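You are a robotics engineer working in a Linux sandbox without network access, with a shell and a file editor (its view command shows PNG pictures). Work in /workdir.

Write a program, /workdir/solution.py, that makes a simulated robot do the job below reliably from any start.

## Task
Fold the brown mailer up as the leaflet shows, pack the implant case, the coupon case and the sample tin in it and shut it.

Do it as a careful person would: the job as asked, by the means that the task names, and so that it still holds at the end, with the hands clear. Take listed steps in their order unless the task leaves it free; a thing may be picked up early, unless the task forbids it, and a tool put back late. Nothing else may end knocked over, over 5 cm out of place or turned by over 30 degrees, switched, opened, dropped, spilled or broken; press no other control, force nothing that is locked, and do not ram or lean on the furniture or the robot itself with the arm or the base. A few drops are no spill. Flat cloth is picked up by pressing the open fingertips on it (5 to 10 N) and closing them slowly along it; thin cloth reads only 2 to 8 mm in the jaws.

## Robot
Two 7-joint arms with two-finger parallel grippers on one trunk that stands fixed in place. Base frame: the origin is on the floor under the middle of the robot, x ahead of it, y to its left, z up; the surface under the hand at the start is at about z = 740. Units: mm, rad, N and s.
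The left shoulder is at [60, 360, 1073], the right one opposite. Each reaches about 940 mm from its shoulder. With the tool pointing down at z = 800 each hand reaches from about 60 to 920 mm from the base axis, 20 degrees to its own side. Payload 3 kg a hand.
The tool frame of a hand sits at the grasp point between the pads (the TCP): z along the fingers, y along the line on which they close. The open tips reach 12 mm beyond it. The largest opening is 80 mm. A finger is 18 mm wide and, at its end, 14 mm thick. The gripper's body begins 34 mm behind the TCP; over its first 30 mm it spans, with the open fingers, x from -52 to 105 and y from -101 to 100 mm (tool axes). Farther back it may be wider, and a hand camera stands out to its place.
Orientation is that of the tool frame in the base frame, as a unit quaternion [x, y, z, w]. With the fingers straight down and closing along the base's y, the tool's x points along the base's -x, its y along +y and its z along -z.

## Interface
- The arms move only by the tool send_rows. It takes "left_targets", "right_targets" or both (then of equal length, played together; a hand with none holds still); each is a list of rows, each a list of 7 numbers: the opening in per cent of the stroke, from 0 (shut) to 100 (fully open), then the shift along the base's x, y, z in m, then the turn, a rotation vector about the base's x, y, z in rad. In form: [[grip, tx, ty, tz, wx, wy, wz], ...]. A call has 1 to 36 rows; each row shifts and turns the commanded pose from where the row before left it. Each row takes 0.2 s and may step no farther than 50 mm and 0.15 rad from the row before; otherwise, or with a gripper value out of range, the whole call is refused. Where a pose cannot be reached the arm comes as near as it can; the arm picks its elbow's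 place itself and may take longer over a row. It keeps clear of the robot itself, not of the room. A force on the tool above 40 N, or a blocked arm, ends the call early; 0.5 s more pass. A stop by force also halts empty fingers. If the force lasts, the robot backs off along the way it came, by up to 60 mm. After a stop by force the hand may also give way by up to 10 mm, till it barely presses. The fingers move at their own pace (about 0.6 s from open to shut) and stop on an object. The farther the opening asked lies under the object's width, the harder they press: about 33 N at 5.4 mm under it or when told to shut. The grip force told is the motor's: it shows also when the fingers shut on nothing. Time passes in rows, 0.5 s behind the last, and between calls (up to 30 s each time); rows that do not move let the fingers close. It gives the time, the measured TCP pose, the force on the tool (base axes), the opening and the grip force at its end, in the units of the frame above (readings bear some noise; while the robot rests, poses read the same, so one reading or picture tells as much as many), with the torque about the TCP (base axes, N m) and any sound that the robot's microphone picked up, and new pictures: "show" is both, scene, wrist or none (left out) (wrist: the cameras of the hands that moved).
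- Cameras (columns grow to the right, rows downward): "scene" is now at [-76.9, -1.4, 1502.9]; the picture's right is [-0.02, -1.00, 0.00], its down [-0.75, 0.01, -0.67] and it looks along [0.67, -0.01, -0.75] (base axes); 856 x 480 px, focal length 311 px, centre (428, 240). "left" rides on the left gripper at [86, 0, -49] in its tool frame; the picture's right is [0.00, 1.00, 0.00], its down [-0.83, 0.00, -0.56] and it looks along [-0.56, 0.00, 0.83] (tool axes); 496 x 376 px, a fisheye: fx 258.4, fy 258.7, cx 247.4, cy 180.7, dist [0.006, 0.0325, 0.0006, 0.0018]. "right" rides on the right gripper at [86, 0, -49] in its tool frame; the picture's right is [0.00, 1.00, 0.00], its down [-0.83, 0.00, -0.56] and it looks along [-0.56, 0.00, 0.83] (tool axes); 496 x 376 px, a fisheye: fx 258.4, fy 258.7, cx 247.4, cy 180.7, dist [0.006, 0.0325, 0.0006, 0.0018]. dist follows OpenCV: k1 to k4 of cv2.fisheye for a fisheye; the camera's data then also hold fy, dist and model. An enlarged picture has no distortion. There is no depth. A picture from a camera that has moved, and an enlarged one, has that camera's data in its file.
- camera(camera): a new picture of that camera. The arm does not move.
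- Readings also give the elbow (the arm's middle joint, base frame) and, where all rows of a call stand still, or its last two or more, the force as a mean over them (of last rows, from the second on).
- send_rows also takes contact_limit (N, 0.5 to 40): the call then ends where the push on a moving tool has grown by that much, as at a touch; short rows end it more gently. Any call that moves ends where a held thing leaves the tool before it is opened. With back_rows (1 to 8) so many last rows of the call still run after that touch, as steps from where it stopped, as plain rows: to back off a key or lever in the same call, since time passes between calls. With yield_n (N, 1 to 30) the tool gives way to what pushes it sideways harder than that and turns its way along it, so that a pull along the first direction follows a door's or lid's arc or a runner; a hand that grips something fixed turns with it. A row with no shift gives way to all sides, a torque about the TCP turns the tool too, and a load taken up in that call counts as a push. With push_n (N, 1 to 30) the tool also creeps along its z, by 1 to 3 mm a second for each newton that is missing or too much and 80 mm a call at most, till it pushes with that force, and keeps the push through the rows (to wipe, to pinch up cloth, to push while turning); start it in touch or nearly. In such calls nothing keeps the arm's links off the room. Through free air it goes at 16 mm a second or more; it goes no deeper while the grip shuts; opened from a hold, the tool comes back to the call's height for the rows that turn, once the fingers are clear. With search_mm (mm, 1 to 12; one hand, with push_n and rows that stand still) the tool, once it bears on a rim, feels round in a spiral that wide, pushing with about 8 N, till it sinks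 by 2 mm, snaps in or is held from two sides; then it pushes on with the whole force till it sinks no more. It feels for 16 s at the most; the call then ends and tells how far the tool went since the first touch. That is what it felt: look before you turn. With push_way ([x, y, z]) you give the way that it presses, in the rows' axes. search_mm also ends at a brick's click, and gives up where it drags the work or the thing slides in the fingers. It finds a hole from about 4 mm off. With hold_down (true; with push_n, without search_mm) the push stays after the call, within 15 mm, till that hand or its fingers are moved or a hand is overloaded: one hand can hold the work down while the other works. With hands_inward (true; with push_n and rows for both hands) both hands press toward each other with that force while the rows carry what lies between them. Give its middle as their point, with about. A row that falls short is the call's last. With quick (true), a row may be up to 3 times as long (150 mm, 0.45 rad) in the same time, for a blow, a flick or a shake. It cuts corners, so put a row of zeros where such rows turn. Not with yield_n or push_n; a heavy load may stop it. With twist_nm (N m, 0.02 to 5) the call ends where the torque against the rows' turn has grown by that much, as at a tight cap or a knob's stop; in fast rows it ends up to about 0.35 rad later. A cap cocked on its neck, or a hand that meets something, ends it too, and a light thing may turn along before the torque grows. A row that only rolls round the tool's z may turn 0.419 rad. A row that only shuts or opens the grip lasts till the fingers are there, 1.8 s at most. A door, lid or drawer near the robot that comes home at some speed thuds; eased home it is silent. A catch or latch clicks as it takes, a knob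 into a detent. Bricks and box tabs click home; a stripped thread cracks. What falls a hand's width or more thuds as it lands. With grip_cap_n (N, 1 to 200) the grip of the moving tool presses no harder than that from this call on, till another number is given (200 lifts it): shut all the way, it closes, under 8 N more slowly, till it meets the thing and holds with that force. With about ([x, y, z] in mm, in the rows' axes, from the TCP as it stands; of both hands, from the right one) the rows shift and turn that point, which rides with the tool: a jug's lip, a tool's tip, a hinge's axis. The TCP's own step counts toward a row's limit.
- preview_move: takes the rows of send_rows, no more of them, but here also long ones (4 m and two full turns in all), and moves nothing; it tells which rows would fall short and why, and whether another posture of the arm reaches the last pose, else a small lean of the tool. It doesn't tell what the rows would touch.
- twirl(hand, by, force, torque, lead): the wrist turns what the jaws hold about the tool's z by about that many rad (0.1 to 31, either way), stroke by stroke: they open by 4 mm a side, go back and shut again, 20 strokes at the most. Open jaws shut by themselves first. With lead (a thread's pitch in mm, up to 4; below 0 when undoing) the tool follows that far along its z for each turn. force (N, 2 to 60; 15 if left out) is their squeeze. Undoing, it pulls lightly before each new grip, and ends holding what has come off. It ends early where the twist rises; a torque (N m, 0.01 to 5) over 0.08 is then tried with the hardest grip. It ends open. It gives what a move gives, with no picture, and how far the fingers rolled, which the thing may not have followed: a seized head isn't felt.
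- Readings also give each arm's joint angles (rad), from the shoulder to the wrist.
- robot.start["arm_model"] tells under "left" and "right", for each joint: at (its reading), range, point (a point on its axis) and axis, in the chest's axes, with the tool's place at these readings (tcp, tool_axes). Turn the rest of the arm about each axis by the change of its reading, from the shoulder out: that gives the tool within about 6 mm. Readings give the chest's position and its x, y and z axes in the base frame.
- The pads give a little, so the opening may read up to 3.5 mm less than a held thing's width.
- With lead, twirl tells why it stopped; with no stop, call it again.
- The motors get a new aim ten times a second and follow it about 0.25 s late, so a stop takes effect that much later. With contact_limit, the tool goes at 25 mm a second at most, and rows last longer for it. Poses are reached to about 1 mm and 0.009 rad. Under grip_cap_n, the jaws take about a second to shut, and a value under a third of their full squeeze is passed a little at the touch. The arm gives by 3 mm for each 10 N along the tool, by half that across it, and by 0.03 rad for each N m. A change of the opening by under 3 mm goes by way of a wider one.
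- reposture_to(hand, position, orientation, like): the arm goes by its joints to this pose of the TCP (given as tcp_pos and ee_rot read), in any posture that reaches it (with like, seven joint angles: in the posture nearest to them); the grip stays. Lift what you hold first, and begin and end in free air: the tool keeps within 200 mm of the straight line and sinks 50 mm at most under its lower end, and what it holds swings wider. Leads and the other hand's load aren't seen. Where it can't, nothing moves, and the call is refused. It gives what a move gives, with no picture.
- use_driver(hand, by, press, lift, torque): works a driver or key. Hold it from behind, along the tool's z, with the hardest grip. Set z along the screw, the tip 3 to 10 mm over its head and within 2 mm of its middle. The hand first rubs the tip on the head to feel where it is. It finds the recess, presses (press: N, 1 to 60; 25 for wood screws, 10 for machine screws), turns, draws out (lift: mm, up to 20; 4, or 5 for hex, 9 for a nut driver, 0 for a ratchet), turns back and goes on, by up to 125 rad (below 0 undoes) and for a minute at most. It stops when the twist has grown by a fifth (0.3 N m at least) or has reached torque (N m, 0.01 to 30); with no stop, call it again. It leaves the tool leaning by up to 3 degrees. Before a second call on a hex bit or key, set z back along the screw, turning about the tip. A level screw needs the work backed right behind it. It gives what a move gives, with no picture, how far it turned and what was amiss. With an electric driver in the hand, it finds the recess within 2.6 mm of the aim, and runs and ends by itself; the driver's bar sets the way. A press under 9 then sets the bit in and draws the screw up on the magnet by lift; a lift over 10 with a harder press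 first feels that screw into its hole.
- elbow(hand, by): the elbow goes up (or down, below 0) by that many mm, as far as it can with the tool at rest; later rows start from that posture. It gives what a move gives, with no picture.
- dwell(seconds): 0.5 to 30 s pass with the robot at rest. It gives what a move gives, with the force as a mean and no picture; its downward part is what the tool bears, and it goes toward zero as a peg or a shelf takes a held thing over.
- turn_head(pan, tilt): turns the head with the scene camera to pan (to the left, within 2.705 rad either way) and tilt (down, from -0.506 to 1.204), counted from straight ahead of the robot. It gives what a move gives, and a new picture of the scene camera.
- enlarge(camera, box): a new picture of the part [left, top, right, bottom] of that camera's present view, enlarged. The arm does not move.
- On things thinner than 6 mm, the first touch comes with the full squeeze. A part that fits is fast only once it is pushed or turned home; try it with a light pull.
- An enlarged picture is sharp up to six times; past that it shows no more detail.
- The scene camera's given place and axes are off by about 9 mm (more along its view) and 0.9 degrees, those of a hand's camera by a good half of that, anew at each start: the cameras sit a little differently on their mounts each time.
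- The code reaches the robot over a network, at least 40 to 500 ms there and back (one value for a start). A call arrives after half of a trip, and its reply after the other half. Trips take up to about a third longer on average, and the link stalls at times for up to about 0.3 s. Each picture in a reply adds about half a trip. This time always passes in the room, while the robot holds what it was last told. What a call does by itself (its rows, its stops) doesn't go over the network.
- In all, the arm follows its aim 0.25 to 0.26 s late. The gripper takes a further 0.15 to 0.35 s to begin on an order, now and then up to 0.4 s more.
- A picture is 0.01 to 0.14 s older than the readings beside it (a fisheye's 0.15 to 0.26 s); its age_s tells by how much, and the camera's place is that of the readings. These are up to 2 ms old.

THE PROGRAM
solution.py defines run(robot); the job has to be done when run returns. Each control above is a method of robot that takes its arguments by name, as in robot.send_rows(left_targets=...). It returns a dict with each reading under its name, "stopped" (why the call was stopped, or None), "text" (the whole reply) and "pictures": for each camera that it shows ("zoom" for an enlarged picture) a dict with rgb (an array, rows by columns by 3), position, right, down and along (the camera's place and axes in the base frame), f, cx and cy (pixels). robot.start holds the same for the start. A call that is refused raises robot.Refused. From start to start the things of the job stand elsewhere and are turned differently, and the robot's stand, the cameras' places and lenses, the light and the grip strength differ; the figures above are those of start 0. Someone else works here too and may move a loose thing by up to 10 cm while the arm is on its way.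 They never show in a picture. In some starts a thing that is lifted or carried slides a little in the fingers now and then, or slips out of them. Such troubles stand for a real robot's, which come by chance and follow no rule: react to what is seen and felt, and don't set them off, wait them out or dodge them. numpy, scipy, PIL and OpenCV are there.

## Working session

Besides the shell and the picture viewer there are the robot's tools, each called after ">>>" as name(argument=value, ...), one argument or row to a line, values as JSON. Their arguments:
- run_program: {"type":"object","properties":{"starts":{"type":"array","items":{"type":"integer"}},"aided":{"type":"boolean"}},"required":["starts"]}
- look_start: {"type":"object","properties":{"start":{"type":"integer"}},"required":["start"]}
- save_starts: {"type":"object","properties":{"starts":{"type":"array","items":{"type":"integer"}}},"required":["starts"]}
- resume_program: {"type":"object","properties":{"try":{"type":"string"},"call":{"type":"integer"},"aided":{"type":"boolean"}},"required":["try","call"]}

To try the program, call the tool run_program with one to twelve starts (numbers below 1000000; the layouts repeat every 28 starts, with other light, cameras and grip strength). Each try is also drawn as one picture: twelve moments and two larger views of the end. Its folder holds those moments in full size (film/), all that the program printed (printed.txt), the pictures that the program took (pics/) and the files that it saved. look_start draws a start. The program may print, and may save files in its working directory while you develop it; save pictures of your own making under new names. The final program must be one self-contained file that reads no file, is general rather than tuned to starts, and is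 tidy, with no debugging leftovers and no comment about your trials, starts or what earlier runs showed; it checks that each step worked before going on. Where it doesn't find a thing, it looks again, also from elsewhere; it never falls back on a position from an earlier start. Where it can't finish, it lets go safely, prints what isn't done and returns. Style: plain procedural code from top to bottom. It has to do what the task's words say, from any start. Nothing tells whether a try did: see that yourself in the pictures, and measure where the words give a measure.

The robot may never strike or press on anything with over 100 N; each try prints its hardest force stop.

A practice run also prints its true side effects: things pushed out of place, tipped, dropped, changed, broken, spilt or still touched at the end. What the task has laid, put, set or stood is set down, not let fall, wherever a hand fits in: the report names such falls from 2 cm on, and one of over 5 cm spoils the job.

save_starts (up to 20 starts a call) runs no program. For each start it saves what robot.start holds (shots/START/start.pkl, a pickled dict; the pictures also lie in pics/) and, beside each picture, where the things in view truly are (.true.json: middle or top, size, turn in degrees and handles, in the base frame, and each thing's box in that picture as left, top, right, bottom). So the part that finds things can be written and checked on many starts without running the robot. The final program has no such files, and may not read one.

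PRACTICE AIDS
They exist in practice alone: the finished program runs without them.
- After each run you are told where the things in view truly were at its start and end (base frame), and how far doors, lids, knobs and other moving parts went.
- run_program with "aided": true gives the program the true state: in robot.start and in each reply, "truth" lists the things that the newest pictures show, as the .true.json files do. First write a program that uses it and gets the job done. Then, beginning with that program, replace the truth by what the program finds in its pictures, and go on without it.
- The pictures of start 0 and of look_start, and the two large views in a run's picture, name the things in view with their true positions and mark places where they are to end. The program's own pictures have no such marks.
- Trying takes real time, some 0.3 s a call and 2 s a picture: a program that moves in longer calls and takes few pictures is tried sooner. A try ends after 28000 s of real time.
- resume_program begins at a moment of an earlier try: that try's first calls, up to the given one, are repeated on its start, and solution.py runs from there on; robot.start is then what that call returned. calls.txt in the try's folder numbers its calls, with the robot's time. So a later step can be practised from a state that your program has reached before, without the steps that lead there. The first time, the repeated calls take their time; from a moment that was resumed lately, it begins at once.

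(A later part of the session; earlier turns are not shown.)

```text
truly, at the start (base frame, mm): brown mailer middle [425.0, 162.0, 741.0], turned -115.0 degrees; implant case middle [338.0, 437.0, 749.0], turned 158.0 degrees; brown mailer inside top [428.0, 160.0, 743.0], turned -115.0 degrees; coupon case middle [438.0, -238.0, 748.0], turned 98.0 degrees; sample tin middle [481.0, -112.0, 749.0], turned -25.0 degrees; brown mailer right lid wing middle [533.0, -7.0, 741.0], turned to 0.0 degrees (shut 90.0, open 0.0); brown mailer right back ear middle [454.0, 24.0, 741.0], turned to 0.0 degrees (shut 90.0, open 0.0); brown mailer right wall top middle [355.0, 12.0, 741.0], turned to -0.0 degrees (shut 90.0, open 0.0); brown mailer right inner wall middle [339.0, -22.0, 741.0], turned to -0.0 degrees (shut 90.0, open 0.0); brown mailer right outer wall middle [371.0, 46.0, 741.0], turned to -0.0 degrees (shut 90.0, open 0.0); brown mailer left inner wall middle [510.0, 346.0, 741.0], turned to -0.0 degrees (shut 90.0, open 0.0); brown mailer left wall top middle [495.0, 313.0, 741.0], turned to -0.0 degrees (shut 90.0, open 0.0); brown mailer lid middle [579.0, 90.0, 741.0], turned to -0.0 degrees (shut 90.0, open 0.0); brown mailer back wall middle [503.0, 126.0, 741.0], turned to -0.0 degrees (shut 90.0, open 0.0); brown mailer left outer wall middle [479.0, 278.0, 741.0], turned to -0.0 degrees (shut 90.0, open 0.0); brown mailer tuck flap middle [653.0, 56.0, 741.0], turned to -0.0 degrees (shut 90.0, open 0.0)
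truly, at the end (base frame, mm): brown mailer middle [508.0, 4.0, 741.0], turned -93.0 degrees; brown mailer left wall top middle [513.0, 94.0, 810.0], turned to 94.0 degrees (shut 90.0, open 0.0); brown mailer right wall top middle [503.0, -86.0, 810.0], turned to 94.2 degrees (shut 90.0, open 0.0); brown mailer left front ear middle [483.0, 96.0, 775.0], turned to 89.4 degrees (shut 90.0, open 0.0); brown mailer left outer wall middle [513.0, 97.0, 776.0], turned to 89.6 degrees (shut 90.0, open 0.0); brown mailer right outer wall middle [503.0, -89.0, 776.0], turned to 89.6 degrees (shut 90.0, open 0.0); brown mailer right front ear middle [474.0, -84.0, 775.0], turned to 89.4 degrees (shut 90.0, open 0.0); brown mailer left lid wing middle [517.0, 86.0, 785.0], turned to 89.1 degrees (shut 90.0, open 0.0); brown mailer left inner wall middle [512.0, 90.0, 776.0], turned to 85.4 degrees (shut 90.0, open 0.0); brown mailer right inner wall middle [503.0, -82.0, 776.0], turned to 85.2 degrees (shut 90.0, open 0.0); brown mailer right lid wing middle [508.0, -72.0, 786.0], turned to 103.2 degrees (shut 90.0, open 0.0); brown mailer lid middle [512.0, 4.0, 811.0], turned to 91.9 degrees (shut 90.0, open 0.0)
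truly, parts that move: brown mailer right lid wing turns from 90 (shut) to 0 (open) degrees: 0 at the start, -0.3 to 172 on the way, 103.2 at the end; brown mailer right back ear turns from 90 (shut) to 0 (open) degrees: 0 at the start, -4.7 to 140.6 on the way, 89.4 at the end; brown mailer right wall top turns from 90 (shut) to 0 (open) degrees: -0 at the start, -0.4 to 99 on the way, 94.2 at the end; brown mailer right inner wall turns from 90 (shut) to 0 (open) degrees: -0 at the start, -0 to 110.7 on the way, 85.2 at the end; brown mailer right outer wall turns from 90 (shut) to 0 (open) degrees: -0 at the start, -1.6 to 90.4 on the way, 89.6 at the end; brown mailer left inner wall turns from 90 (shut) to 0 (open) degrees: -0 at the start, -0.1 to 107.2 on the way, 85.4 at the end; brown mailer left wall top turns from 90 (shut) to 0 (open) degrees: -0 at the start, -0.5 to 98.9 on the way, 94 at the end; brown mailer lid turns from 90 (shut) to 0 (open) degrees: -0 at the start, -102.9 to 92 on the way, 91.9 at the end
The mailer is folded, packed and shut.

start 38: the program ran to its end; ended at 897 s after 433 calls; force stops 1, the hardest at 40 N; side effects: none; picture: runs/107_start38/film.png
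truly, at the start (base frame, mm): brown mailer middle [368.0, -82.0, 741.0], turned -82.0 degrees; implant case middle [515.0, 245.0, 749.0], turned 65.0 degrees; brown mailer inside top [372.0, -82.0, 743.0], turned -82.0 degrees; coupon case middle [310.0, -315.0, 748.0], turned 10.0 degrees; sample tin middle [475.0, -467.0, 749.0], turned -140.0 degrees; brown mailer tuck flap middle [617.0, -49.0, 741.0], turned to -0.0 degrees (shut 90.0, open 0.0); brown mailer left lid wing middle [523.0, 47.0, 741.0], turned to 0.0 degrees (shut 90.0, open 0.0); brown mailer lid middle [537.0, -60.0, 741.0], turned to -0.0 degrees (shut 90.0, open 0.0); brown mailer back wall middle [454.0, -71.0, 741.0], turned to -0.0 degrees (shut 90.0, open 0.0); brown mailer left back ear middle [437.0, 41.0, 741.0], turned to 0.0 degrees (shut 90.0, open 0.0); brown mailer right lid wing middle [551.0, -166.0, 741.0], turned to 0.0 degrees (shut 90.0, open 0.0); leaflet middle [791.0, -201.0, 873.0], turned -102.0 degrees; brown mailer right back ear middle [467.0, -183.0, 741.0], turned to 0.0 degrees (shut 90.0, open 0.0); brown mailer left outer wall middle [352.0, 45.0, 741.0], turned to -0.0 degrees (shut 90.0, open 0.0); brown mailer right inner wall middle [395.0, -283.0, 741.0], turned to -0.0 degrees (shut 90.0, open 0.0); brown mailer left wall top middle [347.0, 82.0, 741.0], turned to -0.0 degrees (shut 90.0, open 0.0)
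truly, at the end (base frame, mm): brown mailer middle [503.0, 4.0, 741.0], turned -94.0 degrees; brown mailer left wall top middle [508.0, 94.0, 810.0], turned to 93.3 degrees (shut 90.0, open 0.0); brown mailer right wall top middle [497.0, -86.0, 810.0], turned to 94.2 degrees (shut 90.0, open 0.0); brown mailer left outer wall middle [508.0, 98.0, 776.0], turned to 89.6 degrees (shut 90.0, open 0.0); brown mailer left lid wing middle [513.0, 86.0, 786.0], turned to 89.1 degrees (shut 90.0, open 0.0); brown mailer right outer wall middle [497.0, -89.0, 776.0], turned to 89.6 degrees (shut 90.0, open 0.0); brown mailer left inner wall middle [508.0, 91.0, 776.0], turned to 86.1 degrees (shut 90.0, open 0.0); brown mailer right inner wall middle [497.0, -82.0, 776.0], turned to 85.2 degrees (shut 90.0, open 0.0); brown mailer right lid wing middle [503.0, -72.0, 786.0], turned to 103.2 degrees (shut 90.0, open 0.0); leaflet middle [791.0, -201.0, 873.0], turned -102.0 degrees; brown mailer lid middle [507.0, 4.0, 811.0], turned to 92.1 degrees (shut 90.0, open 0.0)
truly, parts that move: brown mailer tuck flap turns from 90 (shut) to 0 (open) degrees: -0 at the start, -0 to 101.8 on the way, 87.3 at the end; brown mailer left lid wing turns from 90 (shut) to 0 (open) degrees: 0 at the start, -1.8 to 104.3 on the way, 89.1 at the end; brown mailer lid turns from 90 (shut) to 0 (open) degrees: -0 at the start, -102.3 to 92.1 on the way, 92.1 at the end; brown mailer back wall turns from 90 (shut) to 0 (open) degrees: -0 at the start, -2.9 to 138.2 on the way, 87.3 at the end; brown mailer left back ear turns from 90 (shut) to 0 (open) degrees: 0 at the start, -3 to 141.8 on the way, 89.4 at the end; brown mailer right lid wing turns from 90 (shut) to 0 (open) degrees: 0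 at the start, 0 to 172 on the way, 103.2 at the end; brown mailer right back ear turns from 90 (shut) to 0 (open) degrees: 0 at the start, -3.9 to 142.1 on the way, 89.4 at the end; brown mailer left outer wall turns from 90 (shut) to 0 (open) degrees: -0 at the start, -2 to 90.4 on the way, 89.6 at the end
The mailer is folded, packed and shut.

start 39: the program ran to its end; ended at 967 s after 425 calls; force stops 0; side effects: none; picture: runs/107_start39/film.png
truly, at the start (base frame, mm): brown mailer middle [456.0, 42.0, 741.0], turned -64.0 degrees; implant case middle [470.0, 527.0, 749.0], turned -106.0 degrees; brown mailer inside top [460.0, 44.0, 743.0], turned -64.0 degrees; coupon case middle [683.0, -86.0, 748.0], turned -38.0 degrees; sample tin middle [449.0, -285.0, 749.0], turned -56.0 degrees; brown mailer right wall top middle [530.0, -107.0, 741.0], turned to -0.0 degrees (shut 90.0, open 0.0); brown mailer right inner wall middle [546.0, -140.0, 741.0], turned to -0.0 degrees (shut 90.0, open 0.0); brown mailer right outer wall middle [513.0, -73.0, 741.0], turned to -0.0 degrees (shut 90.0, open 0.0); brown mailer right front ear middle [430.0, -96.0, 741.0], turned to -0.0 degrees (shut 90.0, open 0.0); brown mailer right back ear middle [582.0, -22.0, 741.0], turned to 0.0 degrees (shut 90.0, open 0.0); brown mailer right lid wing middle [656.0, 21.0, 741.0], turned to 0.0 degrees (shut 90.0, open 0.0); brown mailer front wall middle [379.0, 4.0, 741.0], turned to 0.0 degrees (shut 90.0, open 0.0); brown mailer back wall middle [534.0, 80.0, 741.0], turned to -0.0 degrees (shut 90.0, open 0.0); brown mailer lid middle [609.0, 117.0, 741.0], turned to -0.0 degrees (shut 90.0, open 0.0); brown mailer left lid wing middle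 [561.0, 213.0, 741.0], turned to 0.0 degrees (shut 90.0, open 0.0); brown mailer left back ear middle [482.0, 180.0, 741.0], turned to 0.0 degrees (shut 90.0, open 0.0)
truly, at the end (base frame, mm): brown mailer middle [512.0, 6.0, 741.0], turned -94.0 degrees; brown mailer left wall top middle [519.0, 96.0, 810.0], turned to 93.3 degrees (shut 90.0, open 0.0); brown mailer right wall top middle [506.0, -83.0, 810.0], turned to 94.0 degrees (shut 90.0, open 0.0); brown mailer left front ear middle [489.0, 99.0, 775.0], turned to 89.4 degrees (shut 90.0, open 0.0); brown mailer left outer wall middle [519.0, 100.0, 776.0], turned to 89.6 degrees (shut 90.0, open 0.0); brown mailer left inner wall middle [519.0, 93.0, 776.0], turned to 86.1 degrees (shut 90.0, open 0.0); brown mailer left lid wing middle [525.0, 88.0, 785.0], turned to 89.1 degrees (shut 90.0, open 0.0); brown mailer right outer wall middle [505.0, -87.0, 776.0], turned to 89.6 degrees (shut 90.0, open 0.0); brown mailer right front ear middle [476.0, -81.0, 775.0], turned to 89.4 degrees (shut 90.0, open 0.0); brown mailer right inner wall middle [506.0, -80.0, 776.0], turned to 85.4 degrees (shut 90.0, open 0.0); brown mailer right lid wing middle [513.0, -70.0, 785.0], turned to 103.2 degrees (shut 90.0, open 0.0); brown mailer lid middle [518.0, 6.0, 810.0], turned to 93.9 degrees (shut 90.0, open 0.0)
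truly, parts that move: brown mailer right wall top turns from 90 (shut) to 0 (open) degrees: -0 at the start, -0.5 to 99.1 on the way, 94 at the end; brown mailer right inner wall turns from 90 (shut) to 0 (open) degrees: -0 at the start, -0 to 110.1 on the way, 85.4 at the end; brown mailer right outer wall turns from 90 (shut) to 0 (open) degrees: -0 at the start, -0.3 to 90.3 on the way, 89.6 at the end; brown mailer right front ear turns from 90 (shut) to 0 (open) degrees: -0 at the start, -32.9 to 172 on the way, 89.4 at the end; brown mailer right back ear turns from 90 (shut) to 0 (open) degrees: 0 at the start, -3.7 to 140.1 on the way, 89.4 at the end; brown mailer right lid wing turns from 90 (shut) to 0 (open) degrees: 0 at the start, -0.1 to 172 on the way, 103.2 at the end; brown mailer front wall turns from 90 (shut) to 0 (open) degrees: 0 at the start, -5.8 to 150.5 on the way, 88.2 at the end; brown mailer back wall turns from 90 (shut) to 0 (open) degrees: -0 at the start, -2.4 to 138 on the way, 86.5 at the end
The mailer is folded, packed and shut.

start 40: the program crashed; ended at 28 s after 12 calls; force stops 0; side effects: none; picture: runs/107_start40/film.png
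truly, at the start (base frame, mm): brown mailer middle [435.0, 159.0, 741.0], turned -117.0 degrees; implant case middle [548.0, 456.0, 749.0], turned -129.0 degrees; brown mailer inside top [438.0, 157.0, 743.0], turned -117.0 degrees; coupon case middle [470.0, -252.0, 748.0], turned 87.0 degrees; sample tin middle [374.0, -111.0, 749.0], turned 126.0 degrees; brown mailer left inner wall middle [526.0, 339.0, 741.0], turned to -0.0 degrees (shut 90.0, open 0.0); brown mailer left wall top middle [510.0, 307.0, 741.0], turned to -0.0 degrees (shut 90.0, open 0.0); brown mailer left outer wall middle [493.0, 273.0, 741.0], turned to -0.0 degrees (shut 90.0, open 0.0); brown mailer right inner wall middle [343.0, -22.0, 741.0], turned to -0.0 degrees (shut 90.0, open 0.0); brown mailer right wall top middle [360.0, 11.0, 741.0], turned to -0.0 degrees (shut 90.0, open 0.0); brown mailer left back ear middle [561.0, 221.0, 741.0], turned to 0.0 degrees (shut 90.0, open 0.0); brown mailer right back ear middle [459.0, 20.0, 741.0], turned to 0.0 degrees (shut 90.0, open 0.0); brown mailer left front ear middle [410.0, 297.0, 741.0], turned to -0.0 degrees (shut 90.0, open 0.0); brown mailer right outer wall middle [377.0, 44.0, 741.0], turned to -0.0 degrees (shut 90.0, open 0.0); brown mailer right lid wing middle [538.0, -14.0, 741.0], turned to 0.0 degrees (shut 90.0, open 0.0); brown mailer left lid wing middle [635.0, 178.0, 741.0], turned to 0.0 degrees (shut 90.0, open 0.0)
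truly, at the end (base frame, mm): brown mailer middle [435.0, 159.0, 741.0], turned -117.0 degrees; implant case middle [548.0, 456.0, 749.0], turned -129.0 degrees; brown mailer inside top [438.0, 157.0, 743.0], turned -117.0 degrees; coupon case middle [470.0, -252.0, 748.0], turned 87.0 degrees; sample tin middle [374.0, -111.0, 749.0], turned 126.0 degrees; brown mailer left front ear middle [410.0, 297.0, 741.0], turned to -0.0 degrees (shut 90.0, open 0.0); brown mailer left inner wall middle [526.0, 339.0, 741.0], turned to -0.0 degrees (shut 90.0, open 0.0); brown mailer left wall top middle [510.0, 307.0, 741.0], turned to -0.0 degrees (shut 90.0, open 0.0); brown mailer left outer wall middle [493.0, 273.0, 741.0], turned to -0.0 degrees (shut 90.0, open 0.0); brown mailer front wall middle [358.0, 197.0, 741.0], turned to 0.0 degrees (shut 90.0, open 0.0); brown mailer left back ear middle [561.0, 221.0, 741.0], turned to 0.0 degrees (shut 90.0, open 0.0); brown mailer back wall middle [512.0, 120.0, 741.0], turned to -0.0 degrees (shut 90.0, open 0.0); brown mailer left lid wing middle [635.0, 178.0, 741.0], turned to 0.0 degrees (shut 90.0, open 0.0); brown mailer right front ear middle [308.0, 96.0, 741.0], turned to -0.0 degrees (shut 90.0, open 0.0); brown mailer lid middle [587.0, 82.0, 741.0], turned to -0.0 degrees (shut 90.0, open 0.0); brown mailer right outer wall middle [377.0, 44.0, 741.0], turned to -0.0 degrees (shut 90.0, open 0.0)
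truly, parts that move: brown mailer left inner wall turns from 90 (shut) to 0 (open) degrees: -0 at the start, -0 to -0 on the way, -0 at the end; brown mailer left wall top turns from 90 (shut) to 0 (open) degrees: -0 at the start, -0 to -0 on the way, -0 at the end; brown mailer left outer wall turns from 90 (shut) to 0 (open) degrees: -0 at the start, -0 to -0 on the way, -0 at the end; brown mailer right inner wall turns from 90 (shut) to 0 (open) degrees: -0 at the start, -0 to -0 on the way, -0 at the end; brown mailer right wall top turns from 90 (shut) to 0 (open) degrees: -0 at the start, -0 to -0 on the way, -0 at the end; brown mailer left back ear turns from 90 (shut) to 0 (open) degrees: 0 at the start, 0 to 0 on the way, 0 at the end; brown mailer right back ear turns from 90 (shut) to 0 (open) degrees: 0 at the start, 0 to 0 on the way, 0 at the end; brown mailer left front ear turns from 90 (shut) to 0 (open) degrees: -0 at the start, -0 to -0 on the way, -0 at the end
Traceback (most recent call last):
  File "solution.py", line 1685, in run
    attempt('find the blank and the things', measure_room)
    ~~~~~~~^^^^^^^^^^^^^^^^^^^^^^^^^^^^^^^^^^^^^^^^^^^^^^^
  File "solution.py", line 1794, in attempt
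    try: return _attempt(task, step, *a)
                ~~~~~~~~^^^^^^^^^^^^^^^^
  File "solution.py", line 1666, in attempt
    return step(*arguments)
  File "solution.py", line 1064, in measure_room
    S['edge'] = find_edge([pictures[0], pictures[2]])
                ~~~~~~~~~^^^^^^^^^^^^^^^^^^^^^^^^^^^^
  File "solution.py", line 781, in find_edge
    light = cv2.GaussianBlur(light / np.percentile(light[~spoilt], 90), (0, 0), 1.5)
                                     ~~~~~~~~~~~~~^^^^^^^^^^^^^^^^^^^^
IndexError: index -1 is out of bounds for axis 0 with size 0
```

```bash
cd /workdir; wc src/*.py; cat mk lg sm ed.py vp.py; cat src/a_base.py
```

```text
  486  2536 19479 src/a_base.py
  282  1743 13655 src/b_vision.py
  288  1765 13433 src/c_items.py
  592  3560 26716 src/d_steps.py
   63   296  2839 src/e_run.py
   85   746  5619 src/hook.py
   19    87   933 src/t1.py
 1815 10733 82674 total
#!/bin/sh
cd /workdir; A="$*" python3 - < mk.py
#!/bin/sh
# lg RUN FROM TO : part of a log
sed -n "/^== step $2 /,/^== step ${3:-99} /p" runs/$1*/log.txt | grep -v -e ' enlarg *$' -e ' rest:' -e ' let_go:' | grep -v -P ' rise:[^>]*$' | grep -v -P ' repost [^>]*$' | sed -e 's/ t=[0-9]*//' -e 's/  */ /g' -e 's/\[ /[/g' -e 's/\.0\b//g' -e 's/hand out of reach, approached as far as the arm can//' | cut -c1-${W:-200}
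#!/bin/sh
# sm RUN [FROM] : summary of a log
for d in runs/$1*; do echo "#### $d"; sed -n "/^== step ${2:-1} /,\$p" $d/log.txt | grep -e '^== step' -e share -e '!!' -e REFUSED -e stopped -e 'out of reach' | sed -e 's/ t=[0-9]*//' -e 's/  */ /g' -e 's/|l .* > / > /' -e 's/real [0-9]*//' | cut -c1-${W:-230}; done
A,B,C,D,E_='/workdir/src/a_base.py','/workdir/src/b_vision.py','/workdir/src/c_items.py','/workdir/src/d_steps.py','/workdir/src/e_run.py'
def sub(f, a, b, n=1):
    s=open(f).read(); assert s.count(a)>=1, (f,a); assert n==0 or s.count(a)==n,(f,a,s.count(a)); open(f,'w').write(s.replace(a,b))
def redef(f, name, text):
    """replace the top-level function name by text"""
    import re
    s=open(f).read(); i=s.index('def %s('%name); m=re.search(r'\n\n\n(?=\S)|\n*\Z', s[i:]); open(f,'w').write(s[:i]+text.strip('\n')+s[i+m.start():])
"""helpers to load saved views offline"""
import sys,pickle,glob,importlib.util,cv2,numpy as np
src=''.join(open(f).read() for f in sorted(glob.glob('/workdir/src/[a-e]_*.py')))+open('/workdir/src/hook.py').read()
exec(compile(src,'sol','exec'),globals())
def log(*a): print(*a)
def load(f):
    v=pickle.load(open(f,'rb')); S.update(reply=v['reply'],mount=v['mount'],arm=v['arm'],edge=v.get('edge')); BOX.clear(); BOX.update(v['BOX']); D['truth']=v['truth']
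    k=list(v['pics'])[0]; p=dict(v['pics'][k],camera='scene' if k=='zoom' else k); p['rgb']=cv2.imdecode(p['rgb'],1)
    return p,v
def views(run): return sorted(glob.glob(f'/workdir/runs/{run}*/view_*.pkl'))
def sheet(ims,cols,scale=1):
    h=max(i.shape[0] for i in ims); w=max(i.shape[1] for i in ims); W=np.zeros((h*((len(ims)+cols-1)//cols),w*cols,3),np.uint8)
    for k,i in enumerate(ims): W[h*(k//cols):h*(k//cols)+i.shape[0],w*(k%cols):w*(k%cols)+i.shape[1]]=i
    cv2.imwrite('/workdir/pics/m.png',cv2.resize(W,None,fx=scale,fy=scale,interpolation=cv2.INTER_AREA)[...,::-1])
def overlay(p,box=None):
    im=p['rgb'].copy(); m=hidden(p); im[m]=im[m]*0.6
    for x,y in card_pixels(p,box or BOX):
        if 0<=x<im.shape[1]-1 and 0<=y<im.shape[0]-1: im[int(round(y)),int(round(x))]=(255,0,0)
    return im
"""Fold the brown mailer, pack the two cases and the tin in it, and shut it.

Lengths are in mm and angles in degrees. The box frame stands on the table under the middle of
the mailer's base: u to the right, v toward the lid, z up. A fold angle is 0 where the card is flat.
A pose of a hand is (position, rotation, opening in mm or None, longest step per row).
"""
import re

import cv2
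import numpy as np
from scipy.optimize import least_squares
from scipy.spatial.transform import Rotation as Rot

TABLE = 740.0           # height of the table top
TIP = 12.3              # from the TCP to the fingertips
TRAVEL = 240.0          # height over the table at which a hand changes its posture
LOWEST = 28.0           # height of the fingertips when the gripper's body is just over the mailer's walls
SIDE = {'left': -1, 'right': 1}
OTHER = {'left': 'right', 'right': 'left'}
DOWN = Rot.from_quat([0, 1, 0, 0])
ITEMS = {'implant case': (82, 54, 18), 'coupon case': (66, 44, 17), 'sample tin': (52, 52, 18)}

S = {}                  # the robot, its last readings and what has been measured of the room
BOX = {}                # the mailer: x, y, yaw and the fold angle of each panel


class Trouble(Exception):
    """A step did not come out as it should."""


def require(condition, complaint):
    if not condition:
        raise Trouble(complaint)


def vec(*values):
    return np.array(values, float)


def cos(angle):
    return np.cos(np.radians(angle))


def sin(angle):
    return np.sin(np.radians(angle))


def spin(axis, angle):
    return Rot.from_euler(axis, angle, degrees=True)


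def rodrigues(axis, radians):
    x, y, z = axis
    cross = np.array([[0, -z, y], [z, 0, -x], [-y, x, 0]])
    return np.eye(3) + np.sin(radians) * cross + (1 - np.cos(radians)) * cross @ cross


# ---------------------------------------------------------------- the mailer's shape

def rectangle(u0, u1, v0, v1):
    return [(u0, v0), (u1, v0), (u1, v1), (u0, v1)]


def cut_panels():
    """Each panel of the flat blank: its parent, a point and the axis of its crease, its outline."""
    tuck = [(76.7, 220), (76.7, 262), (74, 272), (67, 279.3), (57, 282)]
    ear = [(90, 54), (137.4, 54), (137.4, 103), (113, 117), (90, 118)]
    wing = [(82, 122), (100, 125), (116, 133), (131, 146), (142.3, 163), (142.3, 192), (82, 212.5)]
    inner = [(169.3, -48.3), (236, -45.5), (236, 45.5), (169.3, 48.3)]
    panels = {'base': (None, None, None, rectangle(-93.5, 93.5, -51.5, 51.5)),
              'front': ('base', (0, -51.5), (-1, 0), rectangle(-90, 90, -120.5, -51.5)),
              'back': ('base', (0, 51.5), (1, 0), rectangle(-90, 90, 51.5, 120.5)),
              'lid': ('back', (0, 120.5), (1, 0), rectangle(-82, 82, 120.5, 220)),
              'tuck': ('lid', (0, 220), (1, 0), tuck + [(-u, v) for u, v in tuck[::-1]])}
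    for side, s in SIDE.items():
        for name, parent, crease, outline in (
                ('front ear', 'front', 90, [(u, -v) for u, v in ear]),
                ('back ear', 'back', 90, ear),
                ('wing', 'lid', 82, wing),
                ('wall', 'base', 93.5, rectangle(93.5, 162.5, -52.5, 52.5)),
                ('strip', side + ' wall', 162.5, rectangle(162.5, 169.3, -50, 50)),
                ('inner wall', side + ' strip', 169.3, inner)):
            panels[f'{side} {name}'] = parent, (s * crease, 0), (0, -s), [(s * u, v) for u, v in outline]
    return panels


PANELS = cut_panels()
FOLDS = list(PANELS)[1:]


def frames(angles):
    """For each panel, the rotation and shift that take it from the flat blank to its folded place."""
    out = {'base': (np.eye(3), np.zeros(3))}
    for name in FOLDS:
        parent, point, axis, _ = PANELS[name]
        fold, point = rodrigues((*axis, 0), np.radians(angles.get(name, 0))), vec(*point, 1.5)
        rotation, shift = out[parent]
        out[name] = rotation @ fold, shift + rotation @ (point - fold @ point)
    return out


def on_panel(name, u, v, angles, depth=1.5):
    """Where a point of the flat blank lies in the box frame; depth 0 is the card's outer face."""
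    rotation, shift = frames(angles)[name]
    return rotation @ vec(u, v, depth) + shift


def heading():
    return spin('z', BOX['yaw'])


def world(u, v, z):
    return vec(BOX['x'], BOX['y'], TABLE) + heading().apply([u, v, z])


def in_box(point):
    return heading().inv().apply(point - world(0, 0, 0))


# ---------------------------------------------------------------- the arms' postures

def read_arm_models(start):
    chest, origin = np.array(start['chest axes']).T, vec(*start['chest position'])
    S['arm'] = {}
    for hand in SIDE:
        model = start['arm_model'][hand]
        axes = np.array(model['axis']) @ chest.T
        S['arm'][hand] = {'at': vec(*model['at']), 'range': np.array(model['range']),
                          'points': np.array(model['point']) @ chest.T + origin,
                          'axes': axes / np.linalg.norm(axes, axis=1)[:, None],
                          'tcp': chest @ model['tcp'] + origin,
                          'tool': chest @ np.array(model['tool_axes']).T}


def forward(hand, joints):
    """The joints' points and axes and the tool's place and axes at these joint angles."""
    arm = S['arm'][hand]
    rotation, shift, points, axes = np.eye(3), np.zeros(3), [], []
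    for point, axis, change in zip(arm['points'], arm['axes'], joints - arm['at']):
        points.append(rotation @ point + shift)
        axes.append(rotation @ axis)
        turn = rodrigues(axis, change)
        rotation, shift = rotation @ turn, shift + rotation @ (point - turn @ point)
    return np.array(points), np.array(axes), rotation @ arm['tcp'] + shift, rotation @ arm['tool']


def inverse(hand, position, rotation, joints, swivel=None):
    """Joint angles for a pose, or None: with the elbow swung outward by swivel, else the nearest ones."""
    low, high = S['arm'][hand]['range'].T
    for _ in range(40):
        points, axes, tcp, tool_axes = forward(hand, joints)
        error = np.r_[(position - tcp) / 300, Rot.from_matrix(rotation.as_matrix() @ tool_axes.T).as_rotvec()]
        jacobian = np.vstack([np.cross(axes, tcp - points).T / 300, axes.T])
        if swivel is not None:
            line = (points[4] - points[0]) / np.linalg.norm(points[4] - points[0])
            level = np.cross([0, 0, 1], line) / np.hypot(*line[:2])
            elbow = points[3] - points[0]
            out, up = -SIDE[hand] * level, np.cross(line, level)
            a, b = elbow @ out, elbow @ up
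            swing = np.cross(axes[:3], elbow) @ (b * out - a * up) / (a * a + b * b)
            error = np.r_[error, np.radians(swivel) - np.arctan2(a, b)]
            jacobian = np.vstack([jacobian, np.r_[swing, 0, 0, 0, 0]])
        if np.abs(error).max() < 2e-3:
            return joints
        change = jacobian.T @ np.linalg.solve(jacobian @ jacobian.T + 1e-3 * np.eye(len(error)), error)
        joints = np.clip(joints + change / max(1, 4 * np.abs(change).max()), low, high)
    return None


def arm_links(hand, joints):
    """The arm from the shoulder to the gripper as rods (end, end, radius); the third is the wrist's side plate."""
    points, axes, tcp, tool_axes = forward(hand, joints)
    back, inward, halfway = -tool_axes[:, 2], SIDE[hand] * axes[5], (points[3] + points[4]) / 2
    return [(points[1], points[3], 65), (points[3], points[4], 58), (halfway + 35 * inward, points[4] + 80 * inward, 52),
            (points[4], tcp + 207 * back, 56), (tcp + 250 * back, tcp + 135 * back, 50)]


def room_between(hand, joints):
    """How far an arm in this posture stays from the other arm."""
    mine, others = (np.array([[*point, radius] for a, b, radius in links for point in np.linspace(a, b, 8)])
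                    for links in (arm_links(hand, joints), arm_links(OTHER[hand], vec(*reading(OTHER[hand], 'joint angles')))))
    return (np.linalg.norm(mine[:, None, :3] - others[:, :3], axis=2) - mine[:, 3:] - others[:, 3]).min()


def strain(hand, joints):
    """How near a posture is to the joints' ends, to a straight wrist and to the other arm."""
    if joints is None:
        return 2
    low, high = S['arm'][hand]['range'].T
    cramp = np.maximum(0, 0.6 - np.minimum(joints - low, high - joints))
    return 4 * cramp @ cramp + 2 * max(0, 0.3 - joints[5]) + max(0, 60 - room_between(hand, joints)) / 40


def postures(hand, position, rotation, later):
    """Postures that reach a pose; first those with the least strain there and in the poses that come later."""
    found = []
    for swivel in range(-20, 60, 10):
        for tilt, roll in ((0.3, -2.4), (0.3, -0.8), (0.3, 0.8), (-0.4, -2), (-0.4, 0.4)):
            q = inverse(hand, position, rotation, vec(0.2, tilt, 0.7 * tilt, 2.0, 0, 1.0, roll), swivel)
            if q is None or any(np.abs(q - known).max() < 0.1 for _, known in found):
                continue
            chain = [q]
            for p in later:
                chain.append(None if chain[-1] is None else inverse(hand, *p[:2], chain[-1]))
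            cost = ((swivel - 25) / 60) ** 2 + 0.05 * (q[0] ** 2 + q[2] ** 2 + q[4] ** 2)
            found.append((cost + max(strain(hand, joints) for joints in chain), q))
    return [q for _, q in sorted(found, key=lambda entry: entry[0])]


# ---------------------------------------------------------------- moving the hands

def call(control, **arguments):
    reply = getattr(S['robot'], control)(**arguments)
    if 'left_tcp_pos' in reply:
        S['reply'] = reply
    return reply


def reading(hand, name):
    return S['reply'][f'{hand}_{name}']


def measured(hand):
    return vec(*reading(hand, 'tcp_pos')), Rot.from_quat(reading(hand, 'ee_rot'))


def force(hand):
    return heading().inv().apply(reading(hand, 'contact_force'))


def width(hand):
    return reading(hand, 'grip_width')


def tip_height(hand):
    position, rotation = measured(hand)
    return position[2] + rotation.apply([0, 0, TIP])[2] - TABLE


def take_aim_from_readings(hand):
    """The commanded pose is the measured one less what the arm gives under its load."""
    position, rotation = measured(hand)
    load, axis = vec(*reading(hand, 'contact_force')), rotation.apply([0, 0, 1])
    if np.linalg.norm(load) >= 2:
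        position = position - 0.15 * (load + axis * (load @ axis))
    S['aim'][hand] = position, rotation


def pose(position, rotation, opening=None):
    return position, rotation, opening, 45


def here(hand, opening=None):
    return pose(*S['aim'][hand], opening)


def paced(step, *poses):
    return [(*p[:3], step) for p in poses]


def opened(p, opening):
    return p[0], p[1], opening, p[3]


def shifted(p, u=0, v=0, z=0):
    return (p[0] + heading().apply([u, v, z]), *p[1:])


def drawn_back(p, distance):
    return (p[0] - p[1].apply([0, 0, distance]), *p[1:])


def swung(p, point, axis, angle):
    """The pose turned about an axis through a point, both in the box frame."""
    turn, centre = Rot.from_rotvec(np.radians(angle) * heading().apply(axis)), world(*point)
    return (centre + turn.apply(p[0] - centre), turn * p[1], *p[2:])


def tool(camera=-90, lean_u=0, lean_v=0):
    """Fingers down, the hand camera toward an azimuth of the box frame, the wrist leaning along u and v."""
    return heading() * spin('x', -lean_v) * spin('y', lean_u) * spin('z', camera - 180) * DOWN


def side_tool(hand, lean_out=0, lean_v=0):
    """Fingers down and closing along v, the camera on the hand's own side."""
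    return tool(0 if hand == 'right' else 180, SIDE[hand] * lean_out, lean_v)


def tips_at(point, rotation, opening=None):
    """The pose that puts the middle between the fingertips at a point of the box frame."""
    return pose(world(*point) - rotation.apply([0, 0, TIP]), rotation, opening)


def pad_at(point, rotation, toward, depth, opening=80):
    """The pose in which the finger on the side `toward` touches a point, depth from its tip."""
    side = np.sign(rotation.apply([0, 1, 0]) @ heading().apply([*toward, 0]))
    return pose(world(*point) - rotation.apply([0, side * opening / 2, TIP - depth]), rotation, opening)


def clearance(p):
    """How high over the table the gripper's body stays in a pose."""
    corners = [(x, y, -34) for x in (-25, 25) for y in (-101, 101)] + [(105, -21, -35), (105, 21, -35)]
    return (p[0] + p[1].apply(corners))[:, 2].min() - TABLE


def cut_into_rows(hand, poses):
    """Poses that lie one row apart. After a mishap a hand goes slowly wherever it could meet the mailer."""
    rows, (position, rotation) = [], S['aim'][hand]
    for goal, goal_rotation, opening, step in poses:
        if S['wary'] and goal[2] < TABLE + TRAVEL - 20:
            step = min(step, 8)
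        turn = (goal_rotation * rotation.inv()).as_rotvec()
        count = int(max(np.linalg.norm(goal - position) / step, np.linalg.norm(turn) / 0.14) * 0.999) + 1
        for share in np.arange(1, count + 1) / count:
            rows.append((position + (goal - position) * share, Rot.from_rotvec(turn * share) * rotation, opening, step))
        position, rotation = goal, goal_rotation
    return rows


def send(paths, count, options):
    """Send the first rows of each hand's path in one call."""
    targets = {}
    for hand, path in paths.items():
        rows = targets[hand + '_targets'] = []
        for position, rotation, opening, _ in (path + path[-1:] * count)[:count]:
            if opening is not None:
                S['opening'][hand] = float(np.clip(opening, 0, 80))
            last, last_rotation = S['aim'][hand]
            rows.append([S['opening'][hand] / 0.8, *((position - last) / 1000).tolist(),
                         *(rotation * last_rotation.inv()).as_rotvec().tolist()])
            S['aim'][hand] = position, rotation
    reply = call('send_rows', **targets, **options)
    for hand in paths:
        astray = np.linalg.norm(measured(hand)[0] - S['aim'][hand][0]) > 12
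        if reply['stopped'] or 'push_n' in options or 'out of reach' in reply['text'] or astray:
            take_aim_from_readings(hand)
    return reply


def play(paths, **options):
    """Take one hand or both through their poses. Returns the last reply.

    The move goes on after a jolt to a hand that only holds, and after card has sprung out of the fingers.
    """
    hitches = 0
    while True:
        paths = {hand: cut_into_rows(hand, poses) for hand, poses in paths.items()}
        total = max(map(len, paths.values()))
        done = min(36, total)
        reply = send(paths, done, options)
        stop = reply['stopped'] or ''
        jolted = [hand for hand in SIDE if hand not in paths and S['holds'][hand] and f'({hand} hand)' in stop]
        if hitches < 2 and (jolted or 'left the tool' in stop and not S['carrying']):
            for hand in jolted:
                take_aim_from_readings(hand)
                if S['press'][hand]:
                    hold_down(hand, S['press'][hand])
            row = re.search(r'in row (\d+)', stop)
            hitches, done = hitches + 1, int(row.group(1)) - 1 if row else done
        elif stop and 'contact_limit' in options:
            return reply
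        elif stop:
            S['holds'] = {hand: hold and 'slack' for hand, hold in S['holds'].items()}
            raise Trouble(f'a move was stopped ({stop})')
        elif 'out of reach' in reply['text']:
            short = re.findall(r'row (\d+): [^;]*; short by ([\d.]+) mm and ([\d.]+) rad', reply['text'])
            require(short and all(float(mm) < 7 and float(rad) < 0.06 for _, mm, rad in short), 'a pose was out of reach')
            done = min(int(row) for row, _, _ in short)
        if done >= total:
            return reply
        paths = {hand: path[min(done, len(path) - 1):] for hand, path in paths.items()}


def move(hand, poses, **options):
    return play({hand: poses}, **options)


def grip(hand, opening, rows=4):
    return move(hand, [here(hand, opening)] * rows)


def lifted(hand, height):
    """The path straight up to a height of the TCP over the table."""
    return paced(30, shifted(here(hand), z=max(0, TABLE + height - S['aim'][hand][0][2])))


def try_move(hand, poses):
    try:
        move(hand, poses)
    except Trouble:
        return False
    return True


def rise(hand):
    """Go up to the height for travelling. A cramped arm raises its elbow, and then slants ahead and to its own side."""
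    for slant in (0, 0, 50, 70):
        (x, y, z), rotation = S['aim'][hand]
        if z > TABLE + TRAVEL - 15:
            return
        if not try_move(hand, paced(30, pose(vec(x + slant, y - SIDE[hand] * slant, TABLE + TRAVEL), rotation))):
            raise_elbow(hand, 100)


def raise_elbow(hand, by):
    try:
        call('elbow', hand=hand, by=by)
    except S['robot'].Refused:
        pass
    take_aim_from_readings(hand)


def travel(hand, goal, aside=0, later=()):
    """Rise, go to a place over a pose in a posture that also suits the later poses, and return the path down.

    The place lies by aside toward the hand's own side, and farther if the other arm is in the way.
    """
    if S['holds'][hand]:
        let_go(hand)
    rise(hand)
    x, y, z = goal[0]
    for offset in (aside, aside + 70):
        position, rotation = vec(x, y - SIDE[hand] * offset, max(z, TABLE + TRAVEL)), goal[1]
        for like in [{'like': q.tolist()} for q in postures(hand, position, rotation, [goal, *later])[:3]] + [{}]:
            try:
                call('reposture_to', hand=hand, position=position.tolist(), orientation=rotation.as_quat().tolist(), **like)
            except S['robot'].Refused:
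                continue
            if np.linalg.norm(measured(hand)[0] - position) < 8:
                S['aim'][hand] = position, rotation
                return [here(hand, goal[2])] * 2 + paced(35, goal)
            take_aim_from_readings(hand)
    raise Trouble(f'the {hand} hand found no way to its place')


def push_down(hand, newtons, **options):
    for _ in range(4):
        move(hand, [here(hand)] * 5, push_n=newtons, push_way=[0, 0, -1], **options)
        if force(hand)[2] > 0.6 * newtons:
            return
    raise Trouble(f'the {hand} hand found nothing to press on')


def hold_down(hand, newtons, touching=False):
    if not touching:
        push_down(hand, 3)
    push_down(hand, newtons, hold_down=True)
    S['press'][hand] = newtons


def ease(hand, newtons=1):
    S['press'][hand] = 0
    move(hand, [here(hand)] * 4, push_n=newtons, push_way=[0, 0, -1])


def let_go(hand):
    """End a press or a pinch without dragging what the fingers touch."""
    S['holds'][hand], S['press'][hand] = None, 0
    if force(hand)[2] > 4:
        ease(hand)
    if width(hand) > 1.5 and reading(hand, 'finger_force') > 5:
        grip(hand, width(hand) + 25)
    if tip_height(hand) < 110:
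        try_move(hand, [shifted(here(hand), z=z) for z in (1.5, 4.5, 12.5)])


def rest(hand):
    """Put a hand where it hides nothing on the table."""
    place = vec(430, -SIDE[hand] * 400, TABLE + TRAVEL + 20)
    if np.linalg.norm(measured(hand)[0] - place) > 8:
        let_go(hand)
        travel(hand, pose(place, DOWN))


def rest_both(keep=()):
    """Take the free hand away first and then the one that holds, unless its hold is one to keep."""
    first, second = sorted(SIDE, key=lambda name: S['holds'][name] is not None)
    try:
        rest(first)
    except Trouble:
        rest(second)
        rest(first)
    if S['holds'][second] not in keep:
        rest(second)
```

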